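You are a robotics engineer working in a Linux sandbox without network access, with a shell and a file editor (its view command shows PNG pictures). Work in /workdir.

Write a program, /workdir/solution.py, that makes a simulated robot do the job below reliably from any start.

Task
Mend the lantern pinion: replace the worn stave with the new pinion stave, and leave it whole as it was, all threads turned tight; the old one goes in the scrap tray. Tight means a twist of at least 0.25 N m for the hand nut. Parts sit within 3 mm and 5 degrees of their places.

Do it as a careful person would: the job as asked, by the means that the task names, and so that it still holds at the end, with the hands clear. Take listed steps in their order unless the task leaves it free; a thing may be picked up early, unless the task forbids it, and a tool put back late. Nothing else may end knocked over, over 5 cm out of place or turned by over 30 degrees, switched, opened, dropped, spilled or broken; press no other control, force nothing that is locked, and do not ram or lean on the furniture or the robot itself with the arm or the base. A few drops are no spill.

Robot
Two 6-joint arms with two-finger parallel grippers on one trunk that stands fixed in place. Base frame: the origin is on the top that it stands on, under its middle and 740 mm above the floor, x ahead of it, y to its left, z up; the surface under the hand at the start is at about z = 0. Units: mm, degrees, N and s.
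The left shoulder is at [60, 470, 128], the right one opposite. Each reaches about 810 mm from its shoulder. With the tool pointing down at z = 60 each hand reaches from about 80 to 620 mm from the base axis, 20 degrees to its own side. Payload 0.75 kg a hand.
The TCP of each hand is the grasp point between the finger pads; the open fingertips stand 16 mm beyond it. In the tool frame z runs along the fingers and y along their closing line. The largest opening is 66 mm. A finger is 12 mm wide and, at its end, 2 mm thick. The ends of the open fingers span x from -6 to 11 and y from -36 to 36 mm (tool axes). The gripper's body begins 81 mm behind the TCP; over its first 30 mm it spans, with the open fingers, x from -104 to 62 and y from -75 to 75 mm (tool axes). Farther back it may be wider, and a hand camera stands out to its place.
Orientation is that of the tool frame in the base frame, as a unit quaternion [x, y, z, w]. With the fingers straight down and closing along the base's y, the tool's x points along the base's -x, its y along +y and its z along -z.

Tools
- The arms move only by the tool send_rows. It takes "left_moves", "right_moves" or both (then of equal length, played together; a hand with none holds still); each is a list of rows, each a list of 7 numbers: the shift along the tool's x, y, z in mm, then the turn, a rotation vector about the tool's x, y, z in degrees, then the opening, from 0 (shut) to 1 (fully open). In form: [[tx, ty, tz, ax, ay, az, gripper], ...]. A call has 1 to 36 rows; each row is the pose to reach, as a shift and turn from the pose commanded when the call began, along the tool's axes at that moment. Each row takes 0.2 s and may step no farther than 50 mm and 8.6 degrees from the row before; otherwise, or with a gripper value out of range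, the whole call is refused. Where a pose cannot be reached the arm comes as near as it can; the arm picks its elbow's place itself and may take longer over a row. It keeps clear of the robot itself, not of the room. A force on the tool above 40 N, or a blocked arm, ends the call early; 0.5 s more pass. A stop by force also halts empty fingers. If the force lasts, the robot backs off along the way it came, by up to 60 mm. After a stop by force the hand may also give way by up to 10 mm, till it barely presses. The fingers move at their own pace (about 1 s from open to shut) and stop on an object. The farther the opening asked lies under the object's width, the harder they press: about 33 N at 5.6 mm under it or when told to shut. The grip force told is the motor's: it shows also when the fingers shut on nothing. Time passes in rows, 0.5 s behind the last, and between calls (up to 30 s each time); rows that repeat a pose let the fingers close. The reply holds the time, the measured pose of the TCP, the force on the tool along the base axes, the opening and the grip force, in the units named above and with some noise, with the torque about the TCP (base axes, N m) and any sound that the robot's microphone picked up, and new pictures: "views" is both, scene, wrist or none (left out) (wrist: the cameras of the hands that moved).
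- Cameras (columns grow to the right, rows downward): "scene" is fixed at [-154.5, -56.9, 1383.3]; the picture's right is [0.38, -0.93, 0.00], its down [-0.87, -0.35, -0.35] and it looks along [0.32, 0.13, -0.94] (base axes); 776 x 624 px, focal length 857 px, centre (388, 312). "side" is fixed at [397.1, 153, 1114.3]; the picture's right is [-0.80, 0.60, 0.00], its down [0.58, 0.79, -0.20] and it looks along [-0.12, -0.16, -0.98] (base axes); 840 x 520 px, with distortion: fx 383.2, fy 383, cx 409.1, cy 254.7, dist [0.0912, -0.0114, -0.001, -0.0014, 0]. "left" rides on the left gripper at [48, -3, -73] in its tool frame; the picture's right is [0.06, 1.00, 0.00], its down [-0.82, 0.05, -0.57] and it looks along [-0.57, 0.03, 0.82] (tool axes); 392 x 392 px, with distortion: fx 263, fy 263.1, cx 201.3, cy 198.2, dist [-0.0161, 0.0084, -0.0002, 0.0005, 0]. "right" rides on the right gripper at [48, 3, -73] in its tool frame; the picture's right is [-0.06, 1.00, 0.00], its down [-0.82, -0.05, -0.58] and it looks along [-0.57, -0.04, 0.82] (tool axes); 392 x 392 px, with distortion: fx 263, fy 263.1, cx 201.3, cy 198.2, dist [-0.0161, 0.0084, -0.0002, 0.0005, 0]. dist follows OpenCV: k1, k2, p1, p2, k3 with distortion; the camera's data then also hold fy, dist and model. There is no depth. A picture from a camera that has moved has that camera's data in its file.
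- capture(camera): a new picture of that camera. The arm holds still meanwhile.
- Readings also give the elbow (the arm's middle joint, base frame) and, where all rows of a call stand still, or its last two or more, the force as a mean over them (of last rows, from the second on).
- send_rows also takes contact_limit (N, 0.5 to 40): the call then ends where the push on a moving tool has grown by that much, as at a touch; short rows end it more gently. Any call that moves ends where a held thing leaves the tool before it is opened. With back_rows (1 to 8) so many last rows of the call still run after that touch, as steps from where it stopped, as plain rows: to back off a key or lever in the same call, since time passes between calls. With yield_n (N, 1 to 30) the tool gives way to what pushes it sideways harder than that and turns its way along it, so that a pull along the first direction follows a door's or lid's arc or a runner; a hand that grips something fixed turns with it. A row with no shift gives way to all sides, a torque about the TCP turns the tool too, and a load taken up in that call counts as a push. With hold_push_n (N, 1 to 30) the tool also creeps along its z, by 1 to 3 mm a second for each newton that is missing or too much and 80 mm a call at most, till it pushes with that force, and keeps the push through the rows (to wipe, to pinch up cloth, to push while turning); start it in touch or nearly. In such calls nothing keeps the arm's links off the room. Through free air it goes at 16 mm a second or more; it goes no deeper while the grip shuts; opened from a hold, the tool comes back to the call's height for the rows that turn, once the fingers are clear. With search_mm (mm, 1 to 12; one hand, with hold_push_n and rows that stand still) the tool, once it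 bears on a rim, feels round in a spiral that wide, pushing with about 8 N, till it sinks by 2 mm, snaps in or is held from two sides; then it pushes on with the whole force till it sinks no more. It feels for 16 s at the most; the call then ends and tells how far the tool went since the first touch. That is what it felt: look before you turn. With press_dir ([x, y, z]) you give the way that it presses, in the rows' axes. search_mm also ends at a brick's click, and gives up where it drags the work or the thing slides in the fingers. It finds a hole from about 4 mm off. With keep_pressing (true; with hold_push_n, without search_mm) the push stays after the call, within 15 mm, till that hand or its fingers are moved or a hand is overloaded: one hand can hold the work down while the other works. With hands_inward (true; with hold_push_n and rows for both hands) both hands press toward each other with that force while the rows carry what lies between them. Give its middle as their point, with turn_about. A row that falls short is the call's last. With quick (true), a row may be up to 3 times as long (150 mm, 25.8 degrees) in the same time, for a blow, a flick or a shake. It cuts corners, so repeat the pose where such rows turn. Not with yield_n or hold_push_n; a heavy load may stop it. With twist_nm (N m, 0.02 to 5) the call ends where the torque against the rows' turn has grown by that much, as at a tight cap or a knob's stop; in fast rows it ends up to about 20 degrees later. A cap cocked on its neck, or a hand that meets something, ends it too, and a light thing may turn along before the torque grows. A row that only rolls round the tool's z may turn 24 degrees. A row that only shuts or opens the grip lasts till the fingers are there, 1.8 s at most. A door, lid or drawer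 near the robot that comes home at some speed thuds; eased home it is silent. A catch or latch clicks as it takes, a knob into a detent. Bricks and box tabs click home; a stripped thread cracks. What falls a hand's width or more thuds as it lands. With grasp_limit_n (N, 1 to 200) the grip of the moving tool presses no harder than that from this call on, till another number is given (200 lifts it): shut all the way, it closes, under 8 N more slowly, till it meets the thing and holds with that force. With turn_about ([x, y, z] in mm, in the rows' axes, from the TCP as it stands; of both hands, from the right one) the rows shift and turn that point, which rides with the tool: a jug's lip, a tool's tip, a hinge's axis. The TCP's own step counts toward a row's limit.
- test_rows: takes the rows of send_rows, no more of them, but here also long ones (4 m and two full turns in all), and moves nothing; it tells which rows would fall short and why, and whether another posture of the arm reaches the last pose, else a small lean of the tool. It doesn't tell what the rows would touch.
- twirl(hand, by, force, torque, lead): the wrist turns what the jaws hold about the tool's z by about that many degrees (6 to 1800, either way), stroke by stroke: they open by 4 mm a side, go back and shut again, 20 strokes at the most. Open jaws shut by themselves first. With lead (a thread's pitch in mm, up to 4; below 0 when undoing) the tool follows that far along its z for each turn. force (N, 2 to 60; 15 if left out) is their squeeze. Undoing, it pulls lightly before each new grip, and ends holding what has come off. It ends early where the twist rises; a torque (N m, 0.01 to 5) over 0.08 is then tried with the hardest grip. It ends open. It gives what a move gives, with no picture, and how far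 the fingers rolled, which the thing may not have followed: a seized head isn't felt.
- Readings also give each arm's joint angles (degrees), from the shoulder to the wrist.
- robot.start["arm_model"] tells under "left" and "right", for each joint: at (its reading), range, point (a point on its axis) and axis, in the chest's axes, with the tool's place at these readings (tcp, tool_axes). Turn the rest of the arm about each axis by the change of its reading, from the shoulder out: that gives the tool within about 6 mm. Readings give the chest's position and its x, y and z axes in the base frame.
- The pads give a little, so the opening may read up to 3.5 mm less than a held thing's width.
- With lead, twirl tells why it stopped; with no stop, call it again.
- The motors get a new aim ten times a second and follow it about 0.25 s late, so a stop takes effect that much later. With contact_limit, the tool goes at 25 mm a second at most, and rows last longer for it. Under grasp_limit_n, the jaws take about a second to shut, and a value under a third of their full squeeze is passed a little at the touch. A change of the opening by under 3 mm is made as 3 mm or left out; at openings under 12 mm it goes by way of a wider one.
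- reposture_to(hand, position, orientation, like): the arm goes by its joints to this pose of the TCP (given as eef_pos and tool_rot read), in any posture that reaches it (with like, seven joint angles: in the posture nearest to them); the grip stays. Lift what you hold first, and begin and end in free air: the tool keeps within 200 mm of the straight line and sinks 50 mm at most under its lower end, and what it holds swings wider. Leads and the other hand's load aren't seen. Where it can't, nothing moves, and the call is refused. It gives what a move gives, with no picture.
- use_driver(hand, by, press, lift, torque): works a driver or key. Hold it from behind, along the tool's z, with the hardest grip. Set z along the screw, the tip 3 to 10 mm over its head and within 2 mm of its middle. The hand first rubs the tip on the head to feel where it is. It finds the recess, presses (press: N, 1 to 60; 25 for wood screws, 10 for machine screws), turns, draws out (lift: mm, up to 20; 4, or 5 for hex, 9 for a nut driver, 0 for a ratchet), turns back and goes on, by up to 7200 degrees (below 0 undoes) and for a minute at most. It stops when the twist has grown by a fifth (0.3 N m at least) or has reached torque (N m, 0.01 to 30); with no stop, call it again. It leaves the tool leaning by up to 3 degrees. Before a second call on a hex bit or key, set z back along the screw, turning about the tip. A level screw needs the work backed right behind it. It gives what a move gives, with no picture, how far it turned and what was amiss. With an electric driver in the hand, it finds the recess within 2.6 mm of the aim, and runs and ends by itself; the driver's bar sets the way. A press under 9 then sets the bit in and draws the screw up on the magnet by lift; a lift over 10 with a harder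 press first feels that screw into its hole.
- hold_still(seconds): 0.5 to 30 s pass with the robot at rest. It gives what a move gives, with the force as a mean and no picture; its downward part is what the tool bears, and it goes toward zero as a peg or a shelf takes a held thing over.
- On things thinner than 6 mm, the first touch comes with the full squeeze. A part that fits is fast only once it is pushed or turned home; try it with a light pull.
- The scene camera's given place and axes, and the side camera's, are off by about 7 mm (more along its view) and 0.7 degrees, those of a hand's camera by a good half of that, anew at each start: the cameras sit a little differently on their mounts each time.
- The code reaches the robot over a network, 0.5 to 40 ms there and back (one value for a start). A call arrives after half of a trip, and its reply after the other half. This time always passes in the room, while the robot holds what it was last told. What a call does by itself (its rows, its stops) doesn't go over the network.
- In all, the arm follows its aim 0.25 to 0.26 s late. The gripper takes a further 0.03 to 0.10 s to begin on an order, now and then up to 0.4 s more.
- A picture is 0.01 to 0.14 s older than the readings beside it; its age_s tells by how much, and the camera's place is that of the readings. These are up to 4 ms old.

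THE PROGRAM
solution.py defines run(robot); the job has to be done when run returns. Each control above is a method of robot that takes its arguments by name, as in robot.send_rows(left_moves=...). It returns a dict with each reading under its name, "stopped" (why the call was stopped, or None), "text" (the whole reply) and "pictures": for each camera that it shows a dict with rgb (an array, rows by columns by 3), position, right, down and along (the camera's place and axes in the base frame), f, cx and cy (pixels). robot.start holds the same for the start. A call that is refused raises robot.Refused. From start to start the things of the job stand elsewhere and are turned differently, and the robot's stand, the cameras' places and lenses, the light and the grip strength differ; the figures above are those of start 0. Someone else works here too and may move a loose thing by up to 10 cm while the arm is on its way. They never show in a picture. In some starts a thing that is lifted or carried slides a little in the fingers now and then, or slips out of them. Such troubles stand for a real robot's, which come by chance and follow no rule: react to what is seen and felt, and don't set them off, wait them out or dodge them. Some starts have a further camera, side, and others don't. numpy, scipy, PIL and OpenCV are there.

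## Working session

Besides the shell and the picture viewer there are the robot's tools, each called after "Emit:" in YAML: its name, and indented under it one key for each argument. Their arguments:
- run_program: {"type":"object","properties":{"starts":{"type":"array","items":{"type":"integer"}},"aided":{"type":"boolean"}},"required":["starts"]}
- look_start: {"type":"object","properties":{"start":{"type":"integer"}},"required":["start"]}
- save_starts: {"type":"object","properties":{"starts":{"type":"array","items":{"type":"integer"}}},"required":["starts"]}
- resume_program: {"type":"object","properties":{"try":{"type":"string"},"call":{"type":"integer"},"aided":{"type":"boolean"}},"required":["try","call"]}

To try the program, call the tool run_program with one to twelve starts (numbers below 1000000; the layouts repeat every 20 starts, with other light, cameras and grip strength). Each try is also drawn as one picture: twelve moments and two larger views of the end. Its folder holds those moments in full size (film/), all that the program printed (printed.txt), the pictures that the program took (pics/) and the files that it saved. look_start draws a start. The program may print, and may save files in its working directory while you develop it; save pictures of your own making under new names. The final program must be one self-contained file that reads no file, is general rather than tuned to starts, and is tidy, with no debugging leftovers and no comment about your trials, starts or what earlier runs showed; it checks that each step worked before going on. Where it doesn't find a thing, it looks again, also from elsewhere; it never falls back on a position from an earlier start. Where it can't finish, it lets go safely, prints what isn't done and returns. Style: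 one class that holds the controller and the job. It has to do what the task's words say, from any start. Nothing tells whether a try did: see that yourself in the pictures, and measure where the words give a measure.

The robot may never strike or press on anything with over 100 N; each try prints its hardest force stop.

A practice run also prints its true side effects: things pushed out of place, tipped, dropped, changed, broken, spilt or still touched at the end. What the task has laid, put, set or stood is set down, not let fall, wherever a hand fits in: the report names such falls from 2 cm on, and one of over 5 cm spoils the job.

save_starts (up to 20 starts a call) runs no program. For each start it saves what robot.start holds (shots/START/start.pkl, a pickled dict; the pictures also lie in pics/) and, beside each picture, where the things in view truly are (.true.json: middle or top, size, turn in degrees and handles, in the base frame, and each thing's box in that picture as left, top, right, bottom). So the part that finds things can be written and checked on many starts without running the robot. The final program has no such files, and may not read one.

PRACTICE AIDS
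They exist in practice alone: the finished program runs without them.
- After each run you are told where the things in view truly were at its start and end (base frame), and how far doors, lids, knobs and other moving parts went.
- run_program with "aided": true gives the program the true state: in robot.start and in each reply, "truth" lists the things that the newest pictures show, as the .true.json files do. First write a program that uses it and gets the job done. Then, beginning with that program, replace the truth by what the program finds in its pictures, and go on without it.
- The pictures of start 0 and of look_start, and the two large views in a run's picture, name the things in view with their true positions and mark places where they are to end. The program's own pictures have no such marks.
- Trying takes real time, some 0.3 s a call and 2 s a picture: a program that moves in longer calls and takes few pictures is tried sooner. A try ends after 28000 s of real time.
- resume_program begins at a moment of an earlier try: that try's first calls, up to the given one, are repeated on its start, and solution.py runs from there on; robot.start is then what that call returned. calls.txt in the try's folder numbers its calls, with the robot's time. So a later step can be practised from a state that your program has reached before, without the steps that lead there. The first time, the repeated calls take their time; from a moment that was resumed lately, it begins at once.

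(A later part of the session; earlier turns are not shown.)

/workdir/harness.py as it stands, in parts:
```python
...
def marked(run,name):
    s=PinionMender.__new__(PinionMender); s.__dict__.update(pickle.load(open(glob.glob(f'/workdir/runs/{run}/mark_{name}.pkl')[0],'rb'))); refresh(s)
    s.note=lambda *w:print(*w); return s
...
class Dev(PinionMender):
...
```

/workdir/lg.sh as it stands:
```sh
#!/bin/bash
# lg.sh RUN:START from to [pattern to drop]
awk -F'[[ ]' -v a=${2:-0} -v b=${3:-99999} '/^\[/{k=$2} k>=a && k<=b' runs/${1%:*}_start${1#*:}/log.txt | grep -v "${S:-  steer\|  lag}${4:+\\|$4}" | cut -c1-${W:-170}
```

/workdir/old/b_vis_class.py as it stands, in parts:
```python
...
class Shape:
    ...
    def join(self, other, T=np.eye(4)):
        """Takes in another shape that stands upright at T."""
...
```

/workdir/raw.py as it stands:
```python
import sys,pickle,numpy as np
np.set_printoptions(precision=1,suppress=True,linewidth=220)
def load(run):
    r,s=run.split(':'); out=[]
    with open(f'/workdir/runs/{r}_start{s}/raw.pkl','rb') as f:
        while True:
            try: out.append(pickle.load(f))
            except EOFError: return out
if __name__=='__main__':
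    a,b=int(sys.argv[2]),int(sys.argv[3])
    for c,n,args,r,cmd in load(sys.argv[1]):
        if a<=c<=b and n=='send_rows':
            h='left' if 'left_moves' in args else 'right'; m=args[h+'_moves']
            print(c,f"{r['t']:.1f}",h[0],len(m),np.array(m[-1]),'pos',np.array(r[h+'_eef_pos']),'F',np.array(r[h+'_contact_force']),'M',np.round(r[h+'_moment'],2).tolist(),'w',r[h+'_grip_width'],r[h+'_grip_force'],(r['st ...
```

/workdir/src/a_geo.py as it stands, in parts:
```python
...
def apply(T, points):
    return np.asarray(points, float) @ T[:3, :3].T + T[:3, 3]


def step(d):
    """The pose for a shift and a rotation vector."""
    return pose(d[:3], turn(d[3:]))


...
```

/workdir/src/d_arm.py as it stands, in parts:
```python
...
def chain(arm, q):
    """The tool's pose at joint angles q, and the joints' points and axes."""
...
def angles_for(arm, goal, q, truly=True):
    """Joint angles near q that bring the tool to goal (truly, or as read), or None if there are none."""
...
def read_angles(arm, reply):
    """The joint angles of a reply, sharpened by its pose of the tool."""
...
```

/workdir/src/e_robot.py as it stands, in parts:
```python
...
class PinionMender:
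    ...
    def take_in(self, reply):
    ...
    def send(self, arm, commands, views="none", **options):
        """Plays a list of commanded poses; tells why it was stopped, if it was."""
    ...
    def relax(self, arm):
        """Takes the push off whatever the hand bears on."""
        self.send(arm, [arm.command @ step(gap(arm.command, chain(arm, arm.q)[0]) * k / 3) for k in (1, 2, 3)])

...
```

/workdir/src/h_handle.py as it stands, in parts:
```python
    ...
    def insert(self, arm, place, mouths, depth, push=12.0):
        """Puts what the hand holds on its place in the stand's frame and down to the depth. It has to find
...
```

```bash
cd /workdir && S=xx ./lg.sh 021:29 36 50 ; S=xx ./lg.sh 021:28 74 80; cat > stiff.py <<'E'
from harness import *
from raw import load
for run in ['021:29','021:28','021:33','021:39','021:21']:
    r,s=run.split(':'); j=marked(f'{r}_start{s}','t1' if s=='29' else '2')
    L=[x for x in load(run) if x[1]=='send_rows']
    for arm in j.arms:
        D=[];Tq=[]
        for c,n,args,rep,cmd in L:
            h=arm.hand
            if h+'_moves' not in args or rep['stopped']: continue
            q=read_angles(arm,rep); 
            m=np.array(args[h+'_moves'][-1]); C=cmd[h]@step(np.r_[m[:3],np.radians(m[3:6])])
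            qc=angles_for(arm,C,q,truly=False)
            if qc is None: continue
            T,p,a=chain(arm,q); F=np.array(rep[h+'_contact_force'])/1000; M=np.array(rep[h+'_moment'])
            D.append(np.degrees(qc-q)); Tq.append([-np.cross(a,T[:3,3]-p)@F,-np.cross(a,p[4]-p)@F,-a@M])
        D=np.array(D);Tq=np.array(Tq)
        if len(D)<30: continue
        for k in range(6):
            A=np.c_[Tq[:,:,k],np.ones(len(D))]; x=np.linalg.lstsq(A,D[:,k],rcond=None)[0]; print(run,h,k,x,np.std(D[:,k]-A@x).round(2),np.std(D[:,k]).round(2))
E
python3 stiff.py | head -12
```

```text
[36 73s]   steer [  0.1   0.  -16.4] [ 0.2 -0.2 -0. ] [11.1 20.1  6.9] [-0.43  1.67 -0.56 -0.32  0.4  -0.11]
[37 74s]   steer [  0.1  -0.4 -12.5] [ 0.2 -0.2  0. ] [11.4 18.8  7.2] [-0.39  1.75 -0.69 -0.35  0.42 -0.03]
[38 74s]   steer [ 1.1 -0.  -9.5] [ 0.3 -0.2  0. ] [11.1 19.   7.5] [-0.27  1.67 -0.75 -0.4   0.57  0.05]
[39 75s]   steer [ 0.9 -0.3 -5.2] [ 0.2 -0.2  0. ] [ 9.7 17.4  6.7] [-0.18  1.63 -0.63 -0.42  0.43  0.16]
[40 76s]   steer [ 0.8 -0.4 -3.2] [ 0.1 -0.1  0.1] [ 9.3 17.1  6.9] [-0.11  1.54 -0.55 -0.42  0.34  0.23]
[41 77s]   steer [ 0.6 -0.5 -1.4] [ 0.1 -0.1  0.1] [ 7.8 17.   6.3] [-0.05  1.59 -0.56 -0.45  0.32  0.31]
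[42 78s]   steer [ 0.  0. 22.] [0. 0. 0.] [ 6.9 14.9  2.8] [-0.09  1.52 -0.45 -0.56  0.22  0.29]
[43 79s]   steer [ 0.1 -0.  22. ] [-0. -0. -0.] [ -3.   -4.4 -17. ] [-0.1   1.47  0.2  -0.52 -0.37  0.28]
[44 79s]   steer [ 0.7  1.5 21.7] [ 0.4 -0.3  0. ] [ -8.6 -15.2 -27.1] [-0.12  1.5   0.6  -0.5  -0.3   0.29]
[45 80s]   steer [ 1.2  2.1 21.9] [ 0.8 -0.5  0. ] [ -9.9 -17.9 -28.9] [-0.11  1.47  1.18 -0.52 -0.45  0.28]
[47 82s]   steer [ 0.   0.  26.9] [0. 0. 0.] [ -7.8 -13.2  -7.6] [-0.01  0.01 -0.12 -0.16  0.14  0.1 ]
[48 83s]   steer [ 0.3  0.5 22.8] [ 0.1 -0.1  0. ] [ -7.3 -13.5  -8.8] [-0.   -0.03  0.08 -0.17  0.13  0.13]
[49 84s]   steer [-0.1  0.3 15.1] [-0.1  0.1 -0. ] [ -9.  -15.8 -10. ] [-0.04 -0.16 -0.2  -0.18  0.25  0.07]
[50 85s]   steer [-0.3 -0.4 11.4] [-0.1  0.1 -0.1] [ -9.8 -16.6  -8.7] [-0.03 -0.08 -0.06 -0.18  0.01  0.07]
[74 105s] SAID send_rows {'views': 'none'} stops so far: 1, the hardest at 40 N
[74 106s]   steer [ 0.  0. 22.] [0. 0. 0.] [ 7.5 14.7  6.3] [ 0.04  1.33 -0.26 -0.01 -0.03 -0.07]
[75 106s] SAID send_rows {'views': 'none'} stops so far: 1, the hardest at 40 N
[75 107s]   steer [ 0.1 -0.  22. ] [ 0. -0. -0.] [ 0.9  2.2 -9. ] [ 0.03  1.29  0.37 -0.01 -0.61 -0.07]
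[76 107s] SAID send_rows {'views': 'none'} stops so far: 1, the hardest at 40 N
[76 108s]   steer [ 0.5  0.9 21.9] [ 0.2 -0.1 -0. ] [ -4.7 -10.6 -21. ] [-0.01  1.26  0.95  0.02 -0.9  -0.09]
[77 108s] SAID send_rows {'views': 'none'} stops so far: 1, the hardest at 40 N
[77 108s]   steer [ 1.4  2.6 21.8] [ 0.8 -0.4 -0.1] [ -9.1 -17.2 -26.4] [-0.01  1.29  1.35 -0.03 -0.67 -0.14]
[78 108s] SAID send_rows {'views': 'none'} stops so far: 1, the hardest at 40 N
[78 109s]   steer [ 1.5  2.7 21.8] [ 0.8 -0.6 -0. ] [-10.4 -18.2 -28. ] [-0.01  1.28  1.88 -0.05 -0.73 -0.07]
[79 109s] SAID send_rows {'views': 'none'} heard: pop | stops so far: 2, the hardest at 40 N | stopped in row 1 (right hand): the force on the tool passed its limit at 40
[80 110s] SAID send_rows {'views': 'none'} stops so far: 2, the hardest at 40 N
021:29 right 0 [ 0.8 -0.9 -0.9  0.1] 0.16 0.17
021:29 right 1 [-0.1  0.4 -0.  -0.4] 0.28 0.9
021:29 right 2 [ 0.   0.1 -0.1 -0.2] 0.41 0.67
021:29 right 3 [  0.3 755.5   0.2   0.1] 0.21 0.22
021:29 right 4 [ 0.1 -0.   1.2  0.3] 0.39 0.51
021:29 right 5 [  75.7 -121.3    1.4   -0.1] 0.17 0.18
021:28 right 0 [-0.   0.1 -0.  -0. ] 0.1 0.11
021:28 right 1 [-0.1  0.4 -0.3 -0.2] 0.33 0.92
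021:28 right 2 [-0.   0.2  0.1  0.1] 0.23 0.47
021:28 right 3 [  0.1 129.2   0.2   0. ] 0.22 0.23
021:28 right 4 [ 0.   0.   0.7 -0.1] 0.26 0.32
021:28 right 5 [ -3.1 -45.9   1.9   0. ] 0.22 0.24
```

```bash
cd /workdir && cat > stiff.py <<'E'
from harness import *
from raw import load
for run in ['021:29','021:28','021:33','021:39','021:21']:
    r,s=run.split(':'); j=marked(f'{r}_start{s}','t1' if s=='29' else '2')
    L=[x for x in load(run) if x[1]=='send_rows']
    arm=j.main
    D=[];Tq=[];Q=[]
    for c,n,args,rep,cmd in L:
        h=arm.hand
        if h+'_moves' not in args or rep['stopped']: continue
        q=read_angles(arm,rep); 
        m=np.array(args[h+'_moves'][-1]); C=cmd[h]@step(np.r_[m[:3],np.radians(m[3:6])])
        qc=angles_for(arm,C,q,truly=False)
        if qc is None: continue
        T,p,a=chain(arm,q); F=np.array(rep[h+'_contact_force'])/1000; M=np.array(rep[h+'_moment'])
        D.append(np.degrees(qc-q)); Tq.append([-np.cross(a,T[:3,3]-p)@F,-np.cross(a,p[4]-p)@F,-a@M]); Q.append(q)
    D=np.diff(D,axis=0);Tq=np.diff(Tq,axis=0); ok=np.abs(np.diff(Q,axis=0)).max(1)<0.03
    for k in range(6):
        out=[]
        for cols in ([0],[1],[2],[0,2],[1,2]):
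            A=Tq[ok][:,cols,k]; x=np.linalg.lstsq(A,D[ok,k],rcond=None)[0]; out.append(f"{cols}{x} {np.std(D[ok,k]-A@x):.2f}")
        print(run,k,f"{np.std(D[ok,k]):.2f}",' | '.join(out))
E
python3 stiff.py | head -30; python3 - <<'E'
import sys; sys.path.insert(0,'/workdir')
from raw import *
for c,n,a,r,_ in load('021:30'):
    if 'heard' in r['text'] and c<100: print(c,[l for l in r['text'].split('\n') if 'heard' in l])
E
```

```text
021:29 0 0.07 [0][0.] 0.07 | [1][0.] 0.07 | [2][-0.2] 0.07 | [0, 2][ 0.  -0.1] 0.07 | [1, 2][ 0.  -0.1] 0.07
021:29 1 0.38 [0][0.1] 0.29 | [1][0.1] 0.22 | [2][-0.4] 0.36 | [0, 2][0.1 0.7] 0.27 | [1, 2][0.2 0.3] 0.20
021:29 2 0.51 [0][0.1] 0.28 | [1][0.2] 0.27 | [2][-1.2] 0.36 | [0, 2][ 0.1 -0.1] 0.28 | [1, 2][ 0.1 -0.2] 0.27
021:29 3 0.10 [0][0.] 0.10 | [1][1716.1] 0.08 | [2][0.4] 0.10 | [0, 2][0.1 0.4] 0.10 | [1, 2][1705.9    0. ] 0.08
021:29 4 0.33 [0][-0.1] 0.30 | [1][0.] 0.33 | [2][0.7] 0.25 | [0, 2][0. 1.] 0.25 | [1, 2][0.  0.7] 0.25
021:29 5 0.09 [0][-29.2] 0.09 | [1][-48.] 0.09 | [2][0.4] 0.09 | [0, 2][-29.1   0.4] 0.08 | [1, 2][-48.3   0.4] 0.08
021:28 0 0.07 [0][0.] 0.07 | [1][0.] 0.07 | [2][-0.] 0.07 | [0, 2][0.  0.1] 0.07 | [1, 2][0. 0.] 0.07
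021:28 1 0.31 [0][0.1] 0.27 | [1][0.2] 0.19 | [2][-0.1] 0.30 | [0, 2][0.1 0.6] 0.24 | [1, 2][0.2 0.2] 0.19
021:28 2 0.28 [0][0.1] 0.20 | [1][0.1] 0.19 | [2][-0.4] 0.25 | [0, 2][0.1 0.3] 0.19 | [1, 2][0.2 0.2] 0.19
021:28 3 0.14 [0][-0.] 0.14 | [1][-24.7] 0.14 | [2][0.2] 0.13 | [0, 2][0.  0.3] 0.13 | [1, 2][-41.2   0.3] 0.13
021:28 4 0.19 [0][-0.] 0.18 | [1][0.] 0.19 | [2][0.3] 0.18 | [0, 2][-0.   0.3] 0.18 | [1, 2][0.  0.3] 0.18
021:28 5 0.14 [0][13.5] 0.14 | [1][-8.3] 0.14 | [2][0.4] 0.14 | [0, 2][11.3  0.4] 0.14 | [1, 2][-10.8   0.4] 0.14
021:33 0 0.07 [0][0.] 0.07 | [1][0.] 0.07 | [2][-0.] 0.07 | [0, 2][ 0. -0.] 0.07 | [1, 2][ 0. -0.] 0.07
021:33 1 0.24 [0][0.1] 0.22 | [1][0.2] 0.18 | [2][-0.2] 0.23 | [0, 2][0.1 0.1] 0.22 | [1, 2][ 0.2 -0. ] 0.18
021:33 2 0.23 [0][0.1] 0.19 | [1][0.1] 0.19 | [2][-0.4] 0.22 | [0, 2][0.1 0.2] 0.19 | [1, 2][0.2 0.3] 0.18
021:33 3 0.13 [0][0.1] 0.13 | [1][-86.4] 0.13 | [2][-0.] 0.13 | [0, 2][0.1 0. ] 0.13 | [1, 2][-86.2  -0. ] 0.13
021:33 4 0.19 [0][-0.1] 0.18 | [1][0.] 0.19 | [2][0.3] 0.18 | [0, 2][-0.   0.3] 0.18 | [1, 2][0.  0.3] 0.18
021:33 5 0.15 [0][-26.9] 0.15 | [1][32.6] 0.15 | [2][0.6] 0.15 | [0, 2][-33.4   0.6] 0.15 | [1, 2][31.8  0.6] 0.15
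021:39 0 0.09 [0][0.] 0.09 | [1][0.] 0.09 | [2][0.] 0.09 | [0, 2][0.  0.1] 0.09 | [1, 2][0. 0.] 0.09
021:39 1 0.36 [0][0.1] 0.34 | [1][0.2] 0.25 | [2][-0.1] 0.36 | [0, 2][0.1 0.5] 0.32 | [1, 2][0.2 0. ] 0.25
021:39 2 0.32 [0][0.] 0.29 | [1][0.1] 0.27 | [2][-0.4] 0.30 | [0, 2][0.1 0.1] 0.29 | [1, 2][0.2 0.2] 0.27
021:39 3 0.14 [0][0.] 0.14 | [1][30.3] 0.14 | [2][0.1] 0.14 | [0, 2][0.  0.1] 0.14 | [1, 2][30.8  0.1] 0.14
021:39 4 0.25 [0][-0.] 0.25 | [1][0.] 0.25 | [2][0.2] 0.24 | [0, 2][0.  0.4] 0.24 | [1, 2][0.  0.2] 0.24
021:39 5 0.16 [0][9.2] 0.16 | [1][57.5] 0.16 | [2][0.5] 0.16 | [0, 2][6.5 0.5] 0.16 | [1, 2][71.7  0.5] 0.16
021:21 0 0.09 [0][0.1] 0.09 | [1][0.1] 0.09 | [2][-0.] 0.09 | [0, 2][0.1 0.1] 0.09 | [1, 2][0.1 0. ] 0.09
021:21 1 0.26 [0][0.1] 0.23 | [1][0.2] 0.19 | [2][-0.2] 0.25 | [0, 2][0.1 0.1] 0.23 | [1, 2][0.2 0. ] 0.19
021:21 2 0.29 [0][0.1] 0.23 | [1][0.1] 0.22 | [2][-0.4] 0.28 | [0, 2][0.1 0.2] 0.23 | [1, 2][0.2 0.2] 0.22
021:21 3 0.16 [0][0.1] 0.16 | [1][-42.6] 0.16 | [2][0.2] 0.15 | [0, 2][0.1 0.3] 0.15 | [1, 2][-44.6   0.2] 0.15
021:21 4 0.25 [0][-0.] 0.24 | [1][0.] 0.25 | [2][0.4] 0.22 | [0, 2][0.  0.5] 0.22 | [1, 2][0.  0.4] 0.22
021:21 5 0.19 [0][14.8] 0.19 | [1][46.9] 0.19 | [2][0.4] 0.19 | [0, 2][-3.3  0.4] 0.19 | [1, 2][37.7  0.4] 0.19
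75 ['heard: pop']
```

```bash
cd /workdir && cp solution.py dev_solution.py && cat > solution.py <<'E'
import sys; sys.path.insert(0,'/workdir')
from harness import *
from raw import load
GIVE=np.radians([0.17,0.17,0.17,0.8,0.8,0.8])/1000
def run(robot):
    s=Dev.load(robot,'021_start29','t1'); s.take_in(robot.start); arm=s.main
    arm.command=[x for x in load('021:29') if x[0]==43][0][4][arm.hand]; arm.opening=0
    for force in [5,10,14,18,22,25,28,31,34,36,37,37,37]:
        T,points,axes=chain(arm,arm.q); aim=s.aim(arm)
        aim[:3]+=0.8*GIVE[:3]*(np.cross(axes,points[4]-points)[:3]@(UP*force+arm.force))
        aim[3:]=arm.q[3:]+GIVE[3:]*(np.cross(axes,apply(T,PAD)-points)[3:]@(UP*force))
        st=s.send(arm,[chain(arm,aim)[0]]*2)
        print(force,s.reply[arm.hand+'_eef_pos'],arm.force,arm.moment,np.degrees(arm.q-s.aim(arm)),st,[l for l in s.reply['text'].split('\n') if 'heard' in l])
        if st or 'pop' in s.reply['text'] or s.reply[arm.hand+'_eef_pos'][2]>222: break
E
sed -n 40,45p runs/021_start29/calls.txt | cut -c1-100
```

```text
40 75.9 s send_rows
41 76.7 s send_rows
42 78.0 s send_rows
43 78.7 s send_rows
44 79.4 s send_rows
45 80.1 s send_rows
```

Emit:
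resume_program:
  try: "021_start29"
  call: 42
  aided: true

```text
start 29: the program ran to its end; ended at 84 s after 6 calls; force stops 0; side effects: pinion cap is still touched; picture: runs/022_start29/film.png
truly, at the start (base frame, mm): pinion stave middle [300.0, -245.0, 55.0], turned -90.0 degrees; pinion stave middle [290.0, -81.0, 104.0], turned -90.0 degrees; pinion stave middle [326.0, -61.0, 104.0], turned -90.0 degrees; pinion stave middle [326.0, -20.0, 104.0], turned -90.0 degrees; pinion stave middle [290.0, 1.0, 104.0], turned -90.0 degrees; pinion stave middle [254.0, -20.0, 104.0], turned -90.0 degrees; top disc middle [290.0, -40.0, 151.0], turned -90.0 degrees; thick washer middle [290.0, -40.0, 172.0], turned -90.0 degrees; hand nut middle [290.0, -40.0, 185.0], turned -90.0 degrees; thread cap middle [290.0, -40.0, 206.0], turned -90.0 degrees; worn stave middle [254.0, -61.0, 104.0], turned -90.0 degrees; scrap tray top [260.0, 230.0, 16.0], turned -90.0 degrees; pinion stand middle [290.0, -40.0, 109.0], turned -90.0 degrees; pinion repair board middle [345.0, -40.0, 12.0], turned -90.0 degrees; scrap tray middle [260.0, 230.0, 28.0], turned -90.0 degrees
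truly, at the end (base frame, mm): pinion stave middle [300.0, -245.0, 55.0], turned -90.0 degrees; pinion stave middle [290.0, -81.0, 104.0], turned -90.0 degrees; pinion stave middle [326.0, -60.0, 104.0], turned -90.0 degrees; pinion stave middle [326.0, -19.0, 104.0], turned -90.0 degrees; pinion stave middle [290.0, 1.0, 104.0], turned -90.0 degrees; pinion stave middle [255.0, -19.0, 104.0], turned -90.0 degrees; top disc middle [290.0, -40.0, 151.0], turned -90.0 degrees; thick washer middle [290.0, -40.0, 172.0], turned -90.0 degrees; hand nut middle [290.0, -40.0, 185.0], turned -90.0 degrees; thread cap middle [291.0, -38.0, 235.0], turned -89.0 degrees; worn stave middle [255.0, -60.0, 104.0], turned -90.0 degrees; scrap tray top [260.0, 230.0, 16.0], turned -90.0 degrees; scrap tray middle [260.0, 230.0, 28.0], turned -90.0 degrees; pinion stand middle [290.0, -40.0, 109.0], turned -90.0 degrees; pinion repair board middle [345.0, -40.0, 12.0], turned -90.0 degrees
5 [292.3, -41.8, 215.6] [-1.7  1.8 -0.9] [ 0.  -0.2 -0.1] [-0.2  1.3 -0.3  0.2  0.2 -0.1] None []
10 [292.2, -41.8, 215.6] [ 2.9  4.8 -1.3] [-0.3  0.3 -0. ] [-0.2  1.9  0.1 -0.3  0.3  0.2] None []
14 [292.2, -41.7, 215.6] [ 1.3  3.2 -6.3] [-0.2  0.1 -0. ] [-0.2  2.4  0.6 -0.   0.5  0.1] None []
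18 [292.1, -41.7, 215.7] [ -4.5  -7.1 -19.2] [ 0.3 -0.1  0. ] [-0.2  3.   1.1 -0.   0.6  0. ] None []
22 [292.1, -41.6, 215.7] [  1.8   3.1 -13.7] [-0.4  0.3 -0. ] [-0.1  3.5  1.2 -0.3  0.7  0.2] None []
25 [293.3, -40.2, 244.3] [-0.2  1.9 -5.5] [-0.2  0.2 -0.1] [-0.1  1.8  0.2 -0.1  0.3 -0.1] None ['heard: pop']
```

```bash
cd /workdir && cat > solution.py <<'E'
import sys; sys.path.insert(0,'/workdir')
from harness import *
from raw import load
GIVE=np.radians([0.25,0.25,0.25,0.8,0.8,0.8])/1000
def run(robot):
    s=Dev.load(robot,'021_start29','t1'); s.take_in(robot.start); arm=s.main
    arm.command=[x for x in load('021:29') if x[0]==43][0][4][arm.hand]; arm.opening=0
    q=arm.q.copy(); T,points,axes=chain(arm,q); lever=np.cross(axes,apply(T,PAD)-points)@UP; print(lever)
    for forces in ([0,-4,-8,-12,-16,-20,-24,-28,-32,-36,-40,-44,-48],[-20,0,3,6,9,12,15,18,21,24,27,30,33,36]):
      for force in forces:
        aim=q+GIVE*lever*force-np.radians([0,0.75,0,0,0,0])
        st=s.send(arm,[chain(arm,aim)[0]]*2)
        print(force,s.reply[arm.hand+'_eef_pos'],arm.force,arm.moment*10,np.degrees(arm.q-s.aim(arm)),st,[l for l in s.reply['text'].split('\n') if 'heard' in l])
        if st or 'pop' in s.reply['text'] or s.reply[arm.hand+'_eef_pos'][2]>222: return
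        if np.linalg.norm(arm.force)>35: break
E
```

```text
(no output)
```

Emit:
resume_program:
  try: "021_start29"
  call: 42
  aided: true

```text
start 29: the program ran to its end; ended at 86 s after 8 calls; force stops 1, the hardest at 40 N; side effects: pinion cap is still touched; picture: runs/023_start29/film.png
truly, at the start (base frame, mm): pinion stave middle [300.0, -245.0, 55.0], turned -90.0 degrees; pinion stave middle [290.0, -81.0, 104.0], turned -90.0 degrees; pinion stave middle [326.0, -61.0, 104.0], turned -90.0 degrees; pinion stave middle [326.0, -20.0, 104.0], turned -90.0 degrees; pinion stave middle [290.0, 1.0, 104.0], turned -90.0 degrees; pinion stave middle [254.0, -20.0, 104.0], turned -90.0 degrees; top disc middle [290.0, -40.0, 151.0], turned -90.0 degrees; thick washer middle [290.0, -40.0, 172.0], turned -90.0 degrees; hand nut middle [290.0, -40.0, 185.0], turned -90.0 degrees; thread cap middle [290.0, -40.0, 206.0], turned -90.0 degrees; worn stave middle [254.0, -61.0, 104.0], turned -90.0 degrees; scrap tray top [260.0, 230.0, 16.0], turned -90.0 degrees; pinion stand middle [290.0, -40.0, 109.0], turned -90.0 degrees; pinion repair board middle [345.0, -40.0, 12.0], turned -90.0 degrees; scrap tray middle [260.0, 230.0, 28.0], turned -90.0 degrees
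truly, at the end (base frame, mm): pinion stave middle [300.0, -245.0, 55.0], turned -90.0 degrees; pinion stave middle [290.0, -81.0, 104.0], turned -90.0 degrees; pinion stave middle [325.0, -61.0, 104.0], turned -90.0 degrees; pinion stave middle [325.0, -20.0, 104.0], turned -90.0 degrees; pinion stave middle [290.0, 1.0, 104.0], turned -90.0 degrees; pinion stave middle [254.0, -20.0, 104.0], turned -90.0 degrees; top disc middle [290.0, -40.0, 151.0], turned -90.0 degrees; thick washer middle [290.0, -40.0, 172.0], turned -90.0 degrees; hand nut middle [290.0, -40.0, 185.0], turned -90.0 degrees; thread cap middle [290.0, -40.0, 206.0], turned -89.0 degrees; worn stave middle [254.0, -61.0, 104.0], turned -90.0 degrees; scrap tray top [260.0, 230.0, 16.0], turned -90.0 degrees; pinion stand middle [290.0, -40.0, 109.0], turned -90.0 degrees; scrap tray middle [260.0, 230.0, 28.0], turned -90.0 degrees; pinion repair board middle [345.0, -40.0, 12.0], turned -90.0 degrees
[   0.  -486.3 -341.7    0.7  -42.    -0. ]
0 [292.3, -41.8, 215.6] [-4.1 -6.1 -2.8] [ 3.6 -1.1 -0.6] [-0.   0.8  0.   0.1  0.  -0.1] None []
-4 [292.4, -41.8, 215.7] [-4.4 -5.   0. ] [ 4.2 -1.7 -0.1] [-0.   0.3 -0.4  0.1 -0.1  0.2] None []
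-8 [292.4, -41.9, 215.6] [1.1 4.3 4.9] [1.9 0.3 0.2] [-0.  -0.2 -0.7 -0.  -0.2  0.2] None []
-12 [292.5, -41.9, 215.6] [-0.5  2.3  7. ] [ 2.9 -1.  -0.7] [-0.  -0.7 -1.1 -0.1 -0.3  0.2] None []
-16 [292.5, -42.0, 215.6] [-0.8  1.9 10.5] [ 4.4 -2.9 -0.7] [-0.  -1.2 -1.4 -0.  -0.5  0.1] None []
-20 [292.5, -42.1, 215.6] [ 2.9  6.9 17.4] [ 3.4 -1.1 -1.1] [-0.  -1.8 -1.5 -0.  -0.9  0.1] None []
-24 [292.5, -42.1, 215.6] [ 2.   6.3 19.7] [ 5.4 -3.1 -1. ] [-0.  -2.3 -1.9 -0.  -1.   0.1] None []
-28 [292.4, -42.5, 214.3] [2.4 7.  3.8] [-2.5  0.6 -0.2] [0. 0. 0. 0. 0. 0.] stopped in row 2 (right hand): the force on the tool passed its limit at 40 N (the readings are from after the stop); the commanded pose is now the measured one []
```

```bash
cd /workdir && python3 - <<'E'
import glob,os
from raw import *
for d in sorted(glob.glob('runs/0*_start*/raw.pkl')):
    name=d.split('/')[1]; L=[x for x in load(name.replace('_start',':')) if x[1]=='send_rows']
    for i,x in enumerate(L):
        t=[l for l in x[3]['text'].split('\n') if 'heard' in l]
        if t and ('pop' in t[0] or 'snap' in t[0]):
            h='left' if 'left_moves' in x[2] else 'right'
            print(name,x[0],t[0],[ (y[3][h+'_contact_force'][2],y[3][h+'_eef_pos'][2]) for y in L[max(0,i-3):i+1]],x[3]['stopped'] and 'STOP')
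E
```

```text
020_start10 38 heard: pop [(4.1, 216.2), (-5.7, 216.2), (-14.9, 216.3), (-9.3, 219.9)] None
020_start13 37 heard: pop [(-4.4, 221.7), (-14.3, 221.8), (-21.8, 221.7), (-9.3, 229.4)] None
020_start19 38 heard: pop [(6.9, 215.4), (-15.5, 215.4), (-23.8, 215.6), (-8.8, 223.4)] None
020_start2 39 heard: pop [(1.3, 216.0), (-11.5, 216.1), (-20.5, 216.2), (-7.8, 223.0)] None
020_start2 990 heard: snap [(9.7, 217.9), (11.3, 217.9), (20.5, 217.6), (18.0, 217.1)] None
021_start21 43 heard: pop [(-7.6, 214.9), (-14.4, 214.9), (-27.7, 215.0), (-10.3, 224.9)] None
021_start25 42 heard: pop [(2.3, 218.2), (6.9, 218.3), (-9.5, 218.3), (-8.0, 221.3)] None
021_start28 79 heard: pop [(-21.0, 215.1), (-26.4, 215.2), (-28.0, 215.2), (6.6, 218.1)] STOP
021_start30 75 heard: pop [(-18.1, 216.6), (-23.2, 216.8), (-27.7, 216.5), (-9.7, 222.0)] None
021_start33 47 heard: pop [(3.7, 221.5), (-5.8, 221.5), (-17.7, 221.5), (-9.5, 225.4)] None
021_start34 41 heard: pop [(2.1, 218.6), (-7.8, 218.6), (-18.3, 218.8), (-8.6, 224.3)] None
021_start39 46 heard: pop [(-6.9, 215.9), (-15.9, 216.0), (-20.6, 216.1), (-9.8, 222.2)] None
022_start29 58 heard: pop [(-6.3, 215.6), (-19.2, 215.7), (-13.7, 215.7), (-5.5, 244.3)] None
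```

```bash
cd /workdir && python3 raw.py 021:21 60 110 | cut -c1-150 | grep -n "w 3[3-5]\." | head -3; ls runs/021_start21; cat > solution.py <<'E'
import sys; sys.path.insert(0,'/workdir')
from harness import *
from raw import load
GIVE=np.radians([0.25,0.25,0.25,0.8,0.8,0.8])/1000
def run(robot):
    s=Dev.load(robot,'021_start21','3'); s.take_in(robot.start); arm=s.main
    arm.command=chain(arm,arm.q)[0]; arm.opening=0
    n=[x for x in load('021:21') if abs(x[3].get('t',0)-robot.start['t'])<0.05][0][0]
    arm.command=[x for x in load('021:21') if x[0]==n+1][0][4][arm.hand]
    q=arm.q.copy(); T,points,axes=chain(arm,q); lever=np.cross(axes,apply(T,PAD)-points)@UP; print(lever); z=T[2,3]
    for force in range(0,70,3):
        aim=q+GIVE*lever*force-np.radians([0,0.75,0,0,0,0])
        st=s.send(arm,[chain(arm,aim)[0]]*2)
        print(force,s.reply[arm.hand+'_eef_pos'],arm.force,arm.moment*10,np.degrees(arm.q-s.aim(arm)),arm.width,st,[l for l in s.reply['text'].split('\n') if 'heard' in l])
        if st or s.reply[arm.hand+'_eef_pos'][2]>z+4: return
E
```

```text
calls.txt
film
film.png
log.txt
mark_2.pkl
mark_3.pkl
mark_4.pkl
mark_5.pkl
mark_6.pkl
mark_7.pkl
ov
pics
printed.txt
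raw.pkl
solution.py
truth.txt
```

```bash
cd /workdir && python3 raw.py 021:21 70 110 | cut -c1-170 | awk '{print $1,$2,$3,$4,$(NF-2),$(NF-1),$NF}' | head -50
```

```text
70 109.5 r 1 w 44.3 0.0
71 110.3 r 1 w 44.3 0.0
72 115.2 r 16 w 56.3 0.1
73 116.0 r 1 w 56.3 0.0
74 117.0 r 1 w 56.3 0.1
75 117.8 r 1 w 56.3 0.1
76 118.6 r 1 w 56.3 0.0
77 119.4 r 1 w 56.3 0.1
78 120.1 r 1 w 56.3 0.1
79 120.8 r 1 w 56.3 0.0
80 121.6 r 1 w 56.3 0.0
81 122.3 r 1 w 56.3 0.1
82 123.1 r 1 w 56.3 0.1
83 123.8 r 1 w 56.3 0.1
84 124.6 r 1 w 56.3 0.1
85 125.6 r 1 w 56.3 0.1
86 126.4 r 1 w 56.3 0.1
87 127.1 r 1 w 56.3 0.2
88 127.8 r 1 w 56.3 0.1
89 128.6 r 1 w 56.3 0.0
90 129.3 r 1 w 56.3 0.1
91 130.1 r 1 w 56.3 0.2
92 130.8 r 1 w 56.3 0.1
93 131.6 r 1 w 56.3 0.0
94 132.3 r 1 w 56.3 0.1
95 133.0 r 1 w 56.3 0.2
96 133.8 r 1 w 56.3 0.1
97 134.5 r 1 w 56.3 0.1
98 135.3 r 1 w 56.3 0.1
99 136.0 r 1 w 56.3 0.0
100 136.8 r 1 w 56.3 0.0
101 137.5 r 1 w 56.3 0.1
102 138.2 r 1 w 56.3 0.2
103 139.0 r 1 w 56.3 0.0
104 139.7 r 1 w 56.3 0.0
105 140.5 r 1 w 56.3 0.0
106 141.2 r 1 w 56.3 0.1
107 142.0 r 1 w 56.3 0.0
108 142.7 r 1 w 56.3 0.1
109 143.4 r 1 w 56.3 0.0
110 144.4 r 2 w 56.3 0.0
```

```bash
cd /workdir && python3 raw.py 021:21 110 135 | cut -c1-170 | awk '{print $1,$2,$3,$4,$(NF-2),$(NF-1),$NF}' | grep " w 3" | head -3; S=xx ./lg.sh 021:21 84 110
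```

```text
117 152.1 r 2 w 33.9 33.0
118 154.0 r 7 w 33.9 32.6
119 157.6 r 15 w 33.9 32.5
[84 125s] look right 183 213 moved [-0.13 -0.06 -0.09] strain 1.8
[84 125s] part hand nut 77 95 [-0.2 -0.1  0. ] [ 0.  -0.   0.5] [284.8 -43.9 176.7]
      true [289.0, -42.0, 185.0] yaw -90.0 tilt 0
[84 125s]   steer [ -0.2   0.4 -18.5] [ 0.5 -0.5 -0.2] [ 0.6  2.  -6.7] [ 0.12  1.87  0.31 -0.18 -0.42 -0.05]
[85 126s]   steer [ -0.2   0.5 -18.9] [ 0.4 -0.5 -0.2] [ 7.2 16.5  2.9] [ 0.13  1.93 -0.64 -0.19  0.44 -0.08]
[86 126s]   steer [ -0.6  -0.6 -15.5] [ 0.3 -0.4 -0. ] [12.9 25.7  9.4] [ 0.16  1.92 -0.73 -0.23  0.32  0.04]
[87 127s]   steer [ -0.7  -0.5 -12.3] [ 0.2 -0.4 -0. ] [13.1 25.4  9.4] [ 0.13  1.99 -1.01 -0.19  0.47  0.  ]
[88 128s]   steer [-0.4 -0.  -7.8] [ 0.3 -0.4  0.1] [12.1 24.6  9.1] [ 0.14  2.03 -0.97 -0.23  0.49  0.03]
[89 129s]   steer [-0.4  0.3 -3.6] [ 0.2 -0.3  0.1] [11.7 24.6  8.9] [ 0.12  1.85 -0.55 -0.24  0.16  0.05]
[90 129s]   steer [-0.3  0.4 -3. ] [ 0.2 -0.4  0.2] [11.3 24.1  8.5] [ 0.09  1.83 -0.71 -0.2   0.31  0.02]
[91 130s]   steer [-0.3  0.5 -3. ] [ 0.2 -0.4  0.2] [ 7.6 17.   4.1] [ 0.08  1.78 -0.88 -0.2   0.55  0.  ]
[92 131s]   steer [-0.7 -0.4 -3. ] [-0.1 -0.2  0.2] [ 8.9 19.4  7.5] [ 0.09  1.69 -1.02 -0.25  0.47 -0.01]
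[93 132s]   steer [-1.  -0.3  2.4] [ 0.  -0.3  0.2] [10.9 23.   7.5] [ 0.02  1.88 -1.04 -0.2   0.44 -0.07]
[94 132s]   steer [-0.8 -0.   3.1] [ 0.1 -0.3  0.2] [12.  22.5  7.6] [-0.05  1.91 -0.76 -0.23  0.18 -0.13]
[95 133s]   steer [-0.6  0.3  2.9] [ 0.1 -0.3  0.2] [12.5 23.5  6.9] [-0.11  1.87 -0.46 -0.22 -0.07 -0.19]
[96 134s]   steer [-0.5  0.4  2.7] [ 0.1 -0.3  0.3] [ 7.1 12.4 -0.6] [-0.18  1.84 -0.21 -0.19 -0.32 -0.17]
[97 134s]   steer [1.3 2.2 0.9] [ 0.6 -0.6  0.2] [ 0.3 -1.7 -9.1] [-0.18  1.72  0.4  -0.17 -0.21 -0.2 ]
[98 135s]   steer [ 0.7  1.  -2.5] [ 0.2 -0.4  0.2] [-2.6 -5.3 -9.5] [-0.14  1.25  0.54 -0.18 -0.34 -0.17]
[99 136s]   steer [ 0.7  0.9 -3. ] [ 0.1 -0.4  0.2] [-0.8 -1.  -5.5] [-0.11  1.03  0.59 -0.18 -0.22 -0.15]
[100 137s]   steer [ 0.5  0.4 -3.9] [-0.  -0.3  0.2] [-3.7 -6.9 -6.9] [-0.08  0.83  0.47 -0.18 -0.1  -0.12]
[101 138s]   steer [ 0.4  0.2 -4.4] [-0.1 -0.2  0.2] [ -4.7 -10.4  -8.4] [-0.02  0.75  0.17 -0.23  0.2  -0.1 ]
[102 138s]   steer [-0.1 -0.6 -4.7] [-0.4 -0.1  0.2] [1.7 6.1 2.4] [ 0.    0.7  -0.19 -0.2   0.29 -0.07]
[103 139s]   steer [-0.7 -1.8 -3. ] [-0.7  0.1  0.2] [ 7.1 16.8  7.4] [ 0.04  0.86 -0.52 -0.21  0.15 -0.05]
[104 140s]   steer [-0.2 -0.8  2.4] [-0.3 -0.1  0.2] [ 8.9 19.9  7.3] [ 0.05  1.21 -0.32 -0.19  0.05 -0.04]
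[105 140s]   steer [-0.  -0.7  2.5] [-0.3 -0.1  0.1] [ 4.7 10.1  0.3] [ 0.09  1.27 -0.19 -0.2  -0.16 -0.07]
[106 141s]   steer [-0.1 -0.7  2.4] [-0.3 -0.1  0.3] [ 8.3 17.2  4.3] [ 0.09  1.35 -0.12 -0.19 -0.33  0.08]
[107 142s]   steer [0.7 0.8 2.1] [ 0.1 -0.3  0.2] [-1.3 -1.1 -8. ] [ 0.09  1.37  0.55 -0.18 -0.57  0.05]
[108 143s]   steer [0.8 1.1 0.5] [ 0.1 -0.4  0.2] [-4.  -5.6 -9.2] [ 0.11  1.15  0.81 -0.18 -0.58  0.07]
[109 143s]   steer [ 0.5  0.6 -1.3] [-0.1 -0.2  0.2] [-4.3 -6.8 -9.6] [ 0.12  0.89  0.89 -0.19 -0.63  0.1 ]
```

Emit:
resume_program:
  try: "021_start21"
  call: 117
  aided: true

```text
start 21: the program ran to its end; ended at 159 s after 7 calls; force stops 1, the hardest at 40 N; side effects: pinion nut is still touched; picture: runs/024_start21/film.png
truly, at the start (base frame, mm): pinion stave middle [300.0, -245.0, 55.0], turned -90.0 degrees; pinion stave middle [290.0, -81.0, 104.0], turned -90.0 degrees; pinion stave middle [326.0, -61.0, 104.0], turned -90.0 degrees; pinion stave middle [326.0, -20.0, 104.0], turned -90.0 degrees; pinion stave middle [290.0, 1.0, 104.0], turned -90.0 degrees; pinion stave middle [254.0, -20.0, 104.0], turned -90.0 degrees; top disc middle [290.0, -40.0, 151.0], turned -90.0 degrees; thick washer middle [290.0, -40.0, 172.0], turned -90.0 degrees; hand nut middle [290.0, -40.0, 185.0], turned -90.0 degrees; thread cap middle [290.0, -40.0, 206.0], turned -90.0 degrees; worn stave middle [254.0, -61.0, 104.0], turned -90.0 degrees; scrap tray top [260.0, 230.0, 16.0], turned -90.0 degrees; pinion stand middle [290.0, -40.0, 109.0], turned -90.0 degrees; pinion repair board middle [345.0, -40.0, 12.0], turned -90.0 degrees; scrap tray middle [260.0, 230.0, 28.0], turned -90.0 degrees
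truly, at the end (base frame, mm): pinion stave middle [300.0, -245.0, 55.0], turned -90.0 degrees; pinion stave middle [289.0, -83.0, 104.0], turned -90.0 degrees; pinion stave middle [324.0, -63.0, 104.0], turned -90.0 degrees; pinion stave middle [324.0, -22.0, 104.0], turned -90.0 degrees; pinion stave middle [288.0, -1.0, 104.0], turned -90.0 degrees; pinion stave middle [253.0, -22.0, 104.0], turned -90.0 degrees; top disc middle [289.0, -42.0, 151.0], turned -90.0 degrees; thick washer middle [289.0, -42.0, 172.0], turned -90.0 degrees; hand nut middle [289.0, -42.0, 185.0], turned -90.0 degrees; thread cap middle [216.0, -179.0, 22.0], turned -94.0 degrees; worn stave middle [253.0, -63.0, 104.0], turned -90.0 degrees; scrap tray top [260.0, 230.0, 16.0], turned -90.0 degrees; pinion stand middle [289.0, -42.0, 109.0], turned -90.0 degrees; pinion repair board middle [345.0, -40.0, 12.0], turned -90.0 degrees; scrap tray middle [260.0, 230.0, 28.0], turned -90.0 degrees; pinion leaflet middle [640.0, 200.0, 133.0], turned -88.0 degrees
[   0.  -492.4 -305.2  -10.    -6.     0.2]
0 [288.4, -36.9, 191.3] [ 7.3 14.2  5.8] [-5.7  3.6 -0.7] [-0.   0.7  0.1 -0.  -0.1 -0. ] 33.9 None []
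3 [288.4, -36.8, 191.3] [ -4.8 -10.8 -14.9] [3.2 0.3 0.2] [-0.   1.1  0.3  0.  -0.   0. ] 33.9 None []
6 [288.4, -36.8, 191.3] [ -2.1  -2.8 -11.3] [0.1 1.  0. ] [ 0.   1.5  0.5  0.   0.  -0. ] 33.9 None []
9 [288.3, -36.8, 191.3] [ -0.8  -3.7 -13.2] [-1.3  0.2 -0.3] [ 0.   1.9  0.7  0.1  0.  -0. ] 33.9 None []
12 [288.3, -36.7, 191.3] [  2.8   7.7 -10.5] [-5.7  3.1 -0.8] [ 0.   2.2  0.9  0.   0.1 -0. ] 33.9 None []
15 [288.2, -36.7, 191.3] [  0.1  -0.7 -18. ] [-1.9  0.6 -0.3] [ 0.1  2.6  1.2  0.   0.1 -0. ] 33.9 None []
18 [288.4, -36.9, 191.5] [ 0.8 -0.1  1. ] [-1.3  2.9 -0.2] [0. 0. 0. 0. 0. 0.] 33.9 stopped in row 2 (right hand): the force on the tool passed its limit at 40 N (the readings are from after the stop); the commanded pose is now the measured one []
```

```bash
cd /workdir && cat > solution.py <<'E'
import sys; sys.path.insert(0,'/workdir')
from harness import *
from raw import load
GIVE=np.radians([0.25,0.25,0.25,0.8,0.8,0.8])/1000
def run(robot):
    s=Dev.load(robot,'021_start21','3'); s.take_in(robot.start); arm=s.main
    arm.command=chain(arm,arm.q)[0]; arm.opening=0
    n=[x for x in load('021:21') if abs(x[3].get('t',0)-robot.start['t'])<0.05][0][0]
    arm.command=[x for x in load('021:21') if x[0]==n+1][0][4][arm.hand]
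    for force in (14,20,26,32,38,44,50):
        q=arm.q.copy(); T,points,axes=chain(arm,q); lever=np.cross(axes,apply(T,PAD)-points)@UP; z=T[2,3]
        st=s.send(arm,[chain(arm,q+GIVE*lever*force*k-np.radians([0,0.75,0,0,0,0]))[0] for k in (0,0.33,0.67,1,1)])
        print(force,s.reply[arm.hand+'_eef_pos'],arm.force,arm.moment*10,np.degrees(arm.q-s.aim(arm)),arm.width,st,[l for l in s.reply['text'].split('\n') if 'heard' in l or 'hardest' in l])
        if s.reply[arm.hand+'_eef_pos'][2]>z+3: return
        s.relax(arm)
E
```

```text
(no output)
```

Emit:
resume_program:
  try: "021_start21"
  call: 117
  aided: true

```text
start 21: the program ran to its end; ended at 167 s after 11 calls; force stops 4, the hardest at 40 N; side effects: pinion nut is still touched; picture: runs/025_start21/film.png
truly, at the start (base frame, mm): pinion stave middle [300.0, -245.0, 55.0], turned -90.0 degrees; pinion stave middle [290.0, -81.0, 104.0], turned -90.0 degrees; pinion stave middle [326.0, -61.0, 104.0], turned -90.0 degrees; pinion stave middle [326.0, -20.0, 104.0], turned -90.0 degrees; pinion stave middle [290.0, 1.0, 104.0], turned -90.0 degrees; pinion stave middle [254.0, -20.0, 104.0], turned -90.0 degrees; top disc middle [290.0, -40.0, 151.0], turned -90.0 degrees; thick washer middle [290.0, -40.0, 172.0], turned -90.0 degrees; hand nut middle [290.0, -40.0, 185.0], turned -90.0 degrees; thread cap middle [290.0, -40.0, 206.0], turned -90.0 degrees; worn stave middle [254.0, -61.0, 104.0], turned -90.0 degrees; scrap tray top [260.0, 230.0, 16.0], turned -90.0 degrees; pinion stand middle [290.0, -40.0, 109.0], turned -90.0 degrees; pinion repair board middle [345.0, -40.0, 12.0], turned -90.0 degrees; scrap tray middle [260.0, 230.0, 28.0], turned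 -90.0 degrees
truly, at the end (base frame, mm): pinion stave middle [300.0, -245.0, 55.0], turned -90.0 degrees; pinion stave middle [293.0, -79.0, 104.0], turned -89.0 degrees; pinion stave middle [329.0, -58.0, 104.0], turned -89.0 degrees; pinion stave middle [328.0, -17.0, 104.0], turned -89.0 degrees; pinion stave middle [293.0, 3.0, 104.0], turned -89.0 degrees; pinion stave middle [257.0, -18.0, 104.0], turned -89.0 degrees; top disc middle [293.0, -38.0, 151.0], turned -89.0 degrees; thick washer middle [293.0, -38.0, 172.0], turned -89.0 degrees; hand nut middle [293.0, -38.0, 185.0], turned -89.0 degrees; thread cap middle [216.0, -179.0, 22.0], turned -94.0 degrees; worn stave middle [258.0, -59.0, 104.0], turned -89.0 degrees; scrap tray top [260.0, 230.0, 16.0], turned -90.0 degrees; pinion stand middle [293.0, -38.0, 109.0], turned -89.0 degrees; scrap tray middle [260.0, 230.0, 28.0], turned -90.0 degrees; pinion repair board middle [345.0, -40.0, 12.0], turned -90.0 degrees; pinion leaflet middle [640.0, 200.0, 133.0], turned -88.0 degrees
14 [288.5, -36.9, 191.3] [1.  0.4 1.2] [ 0.1  1.1 -0.2] [0. 0. 0. 0. 0. 0.] 33.9 stopped in row 5 (right hand): the force on the tool passed its limit at 40 N (the readings are from after the stop); the commanded pose is now the measured one ['stops so far: 1, the hardest at 40 N']
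20 [288.1, -36.6, 191.4] [ -2.   -3.4 -28.3] [ 0.9 -3.5 -0.2] [0.1 3.2 1.5 0.  0.1 0. ] 33.9 None ['stops so far: 1, the hardest at 40 N']
26 [288.3, -36.3, 191.5] [ -5.5  -8.8 -33.4] [-3.8 -1.2 -0.4] [0.1 4.  1.9 0.1 0.1 0. ] 33.9 None ['stops so far: 1, the hardest at 40 N']
32 [290.0, -34.6, 194.3] [0.2 0.1 0.1] [3.4 0.8 0.1] [0. 0. 0. 0. 0. 0.] 33.9 stopped in row 5 (right hand): the force on the tool passed its limit at 40 N (the readings are from after the stop); the commanded pose is now the measured one ['stops so far: 2, the hardest at 40 N']
38 [290.2, -34.3, 194.8] [1.3 0.4 1.6] [ 0.5  3.  -0.2] [0. 0. 0. 0. 0. 0.] 33.9 stopped in row 4 (right hand): the force on the tool passed its limit at 40 N (the readings are from after the stop); the commanded pose is now the measured one ['stops so far: 3, the hardest at 40 N']
44 [292.4, -32.0, 200.7] [12.9 23.5 17.5] [-2.6  5.3  0.3] [0. 0. 0. 0. 0. 0.] 34.1 stopped in row 5 (right hand): the force on the tool passed its limit at 40 N (the readings are from after the stop); the commanded pose is now the measured one ['stops so far: 4, the hardest at 40 N']
```

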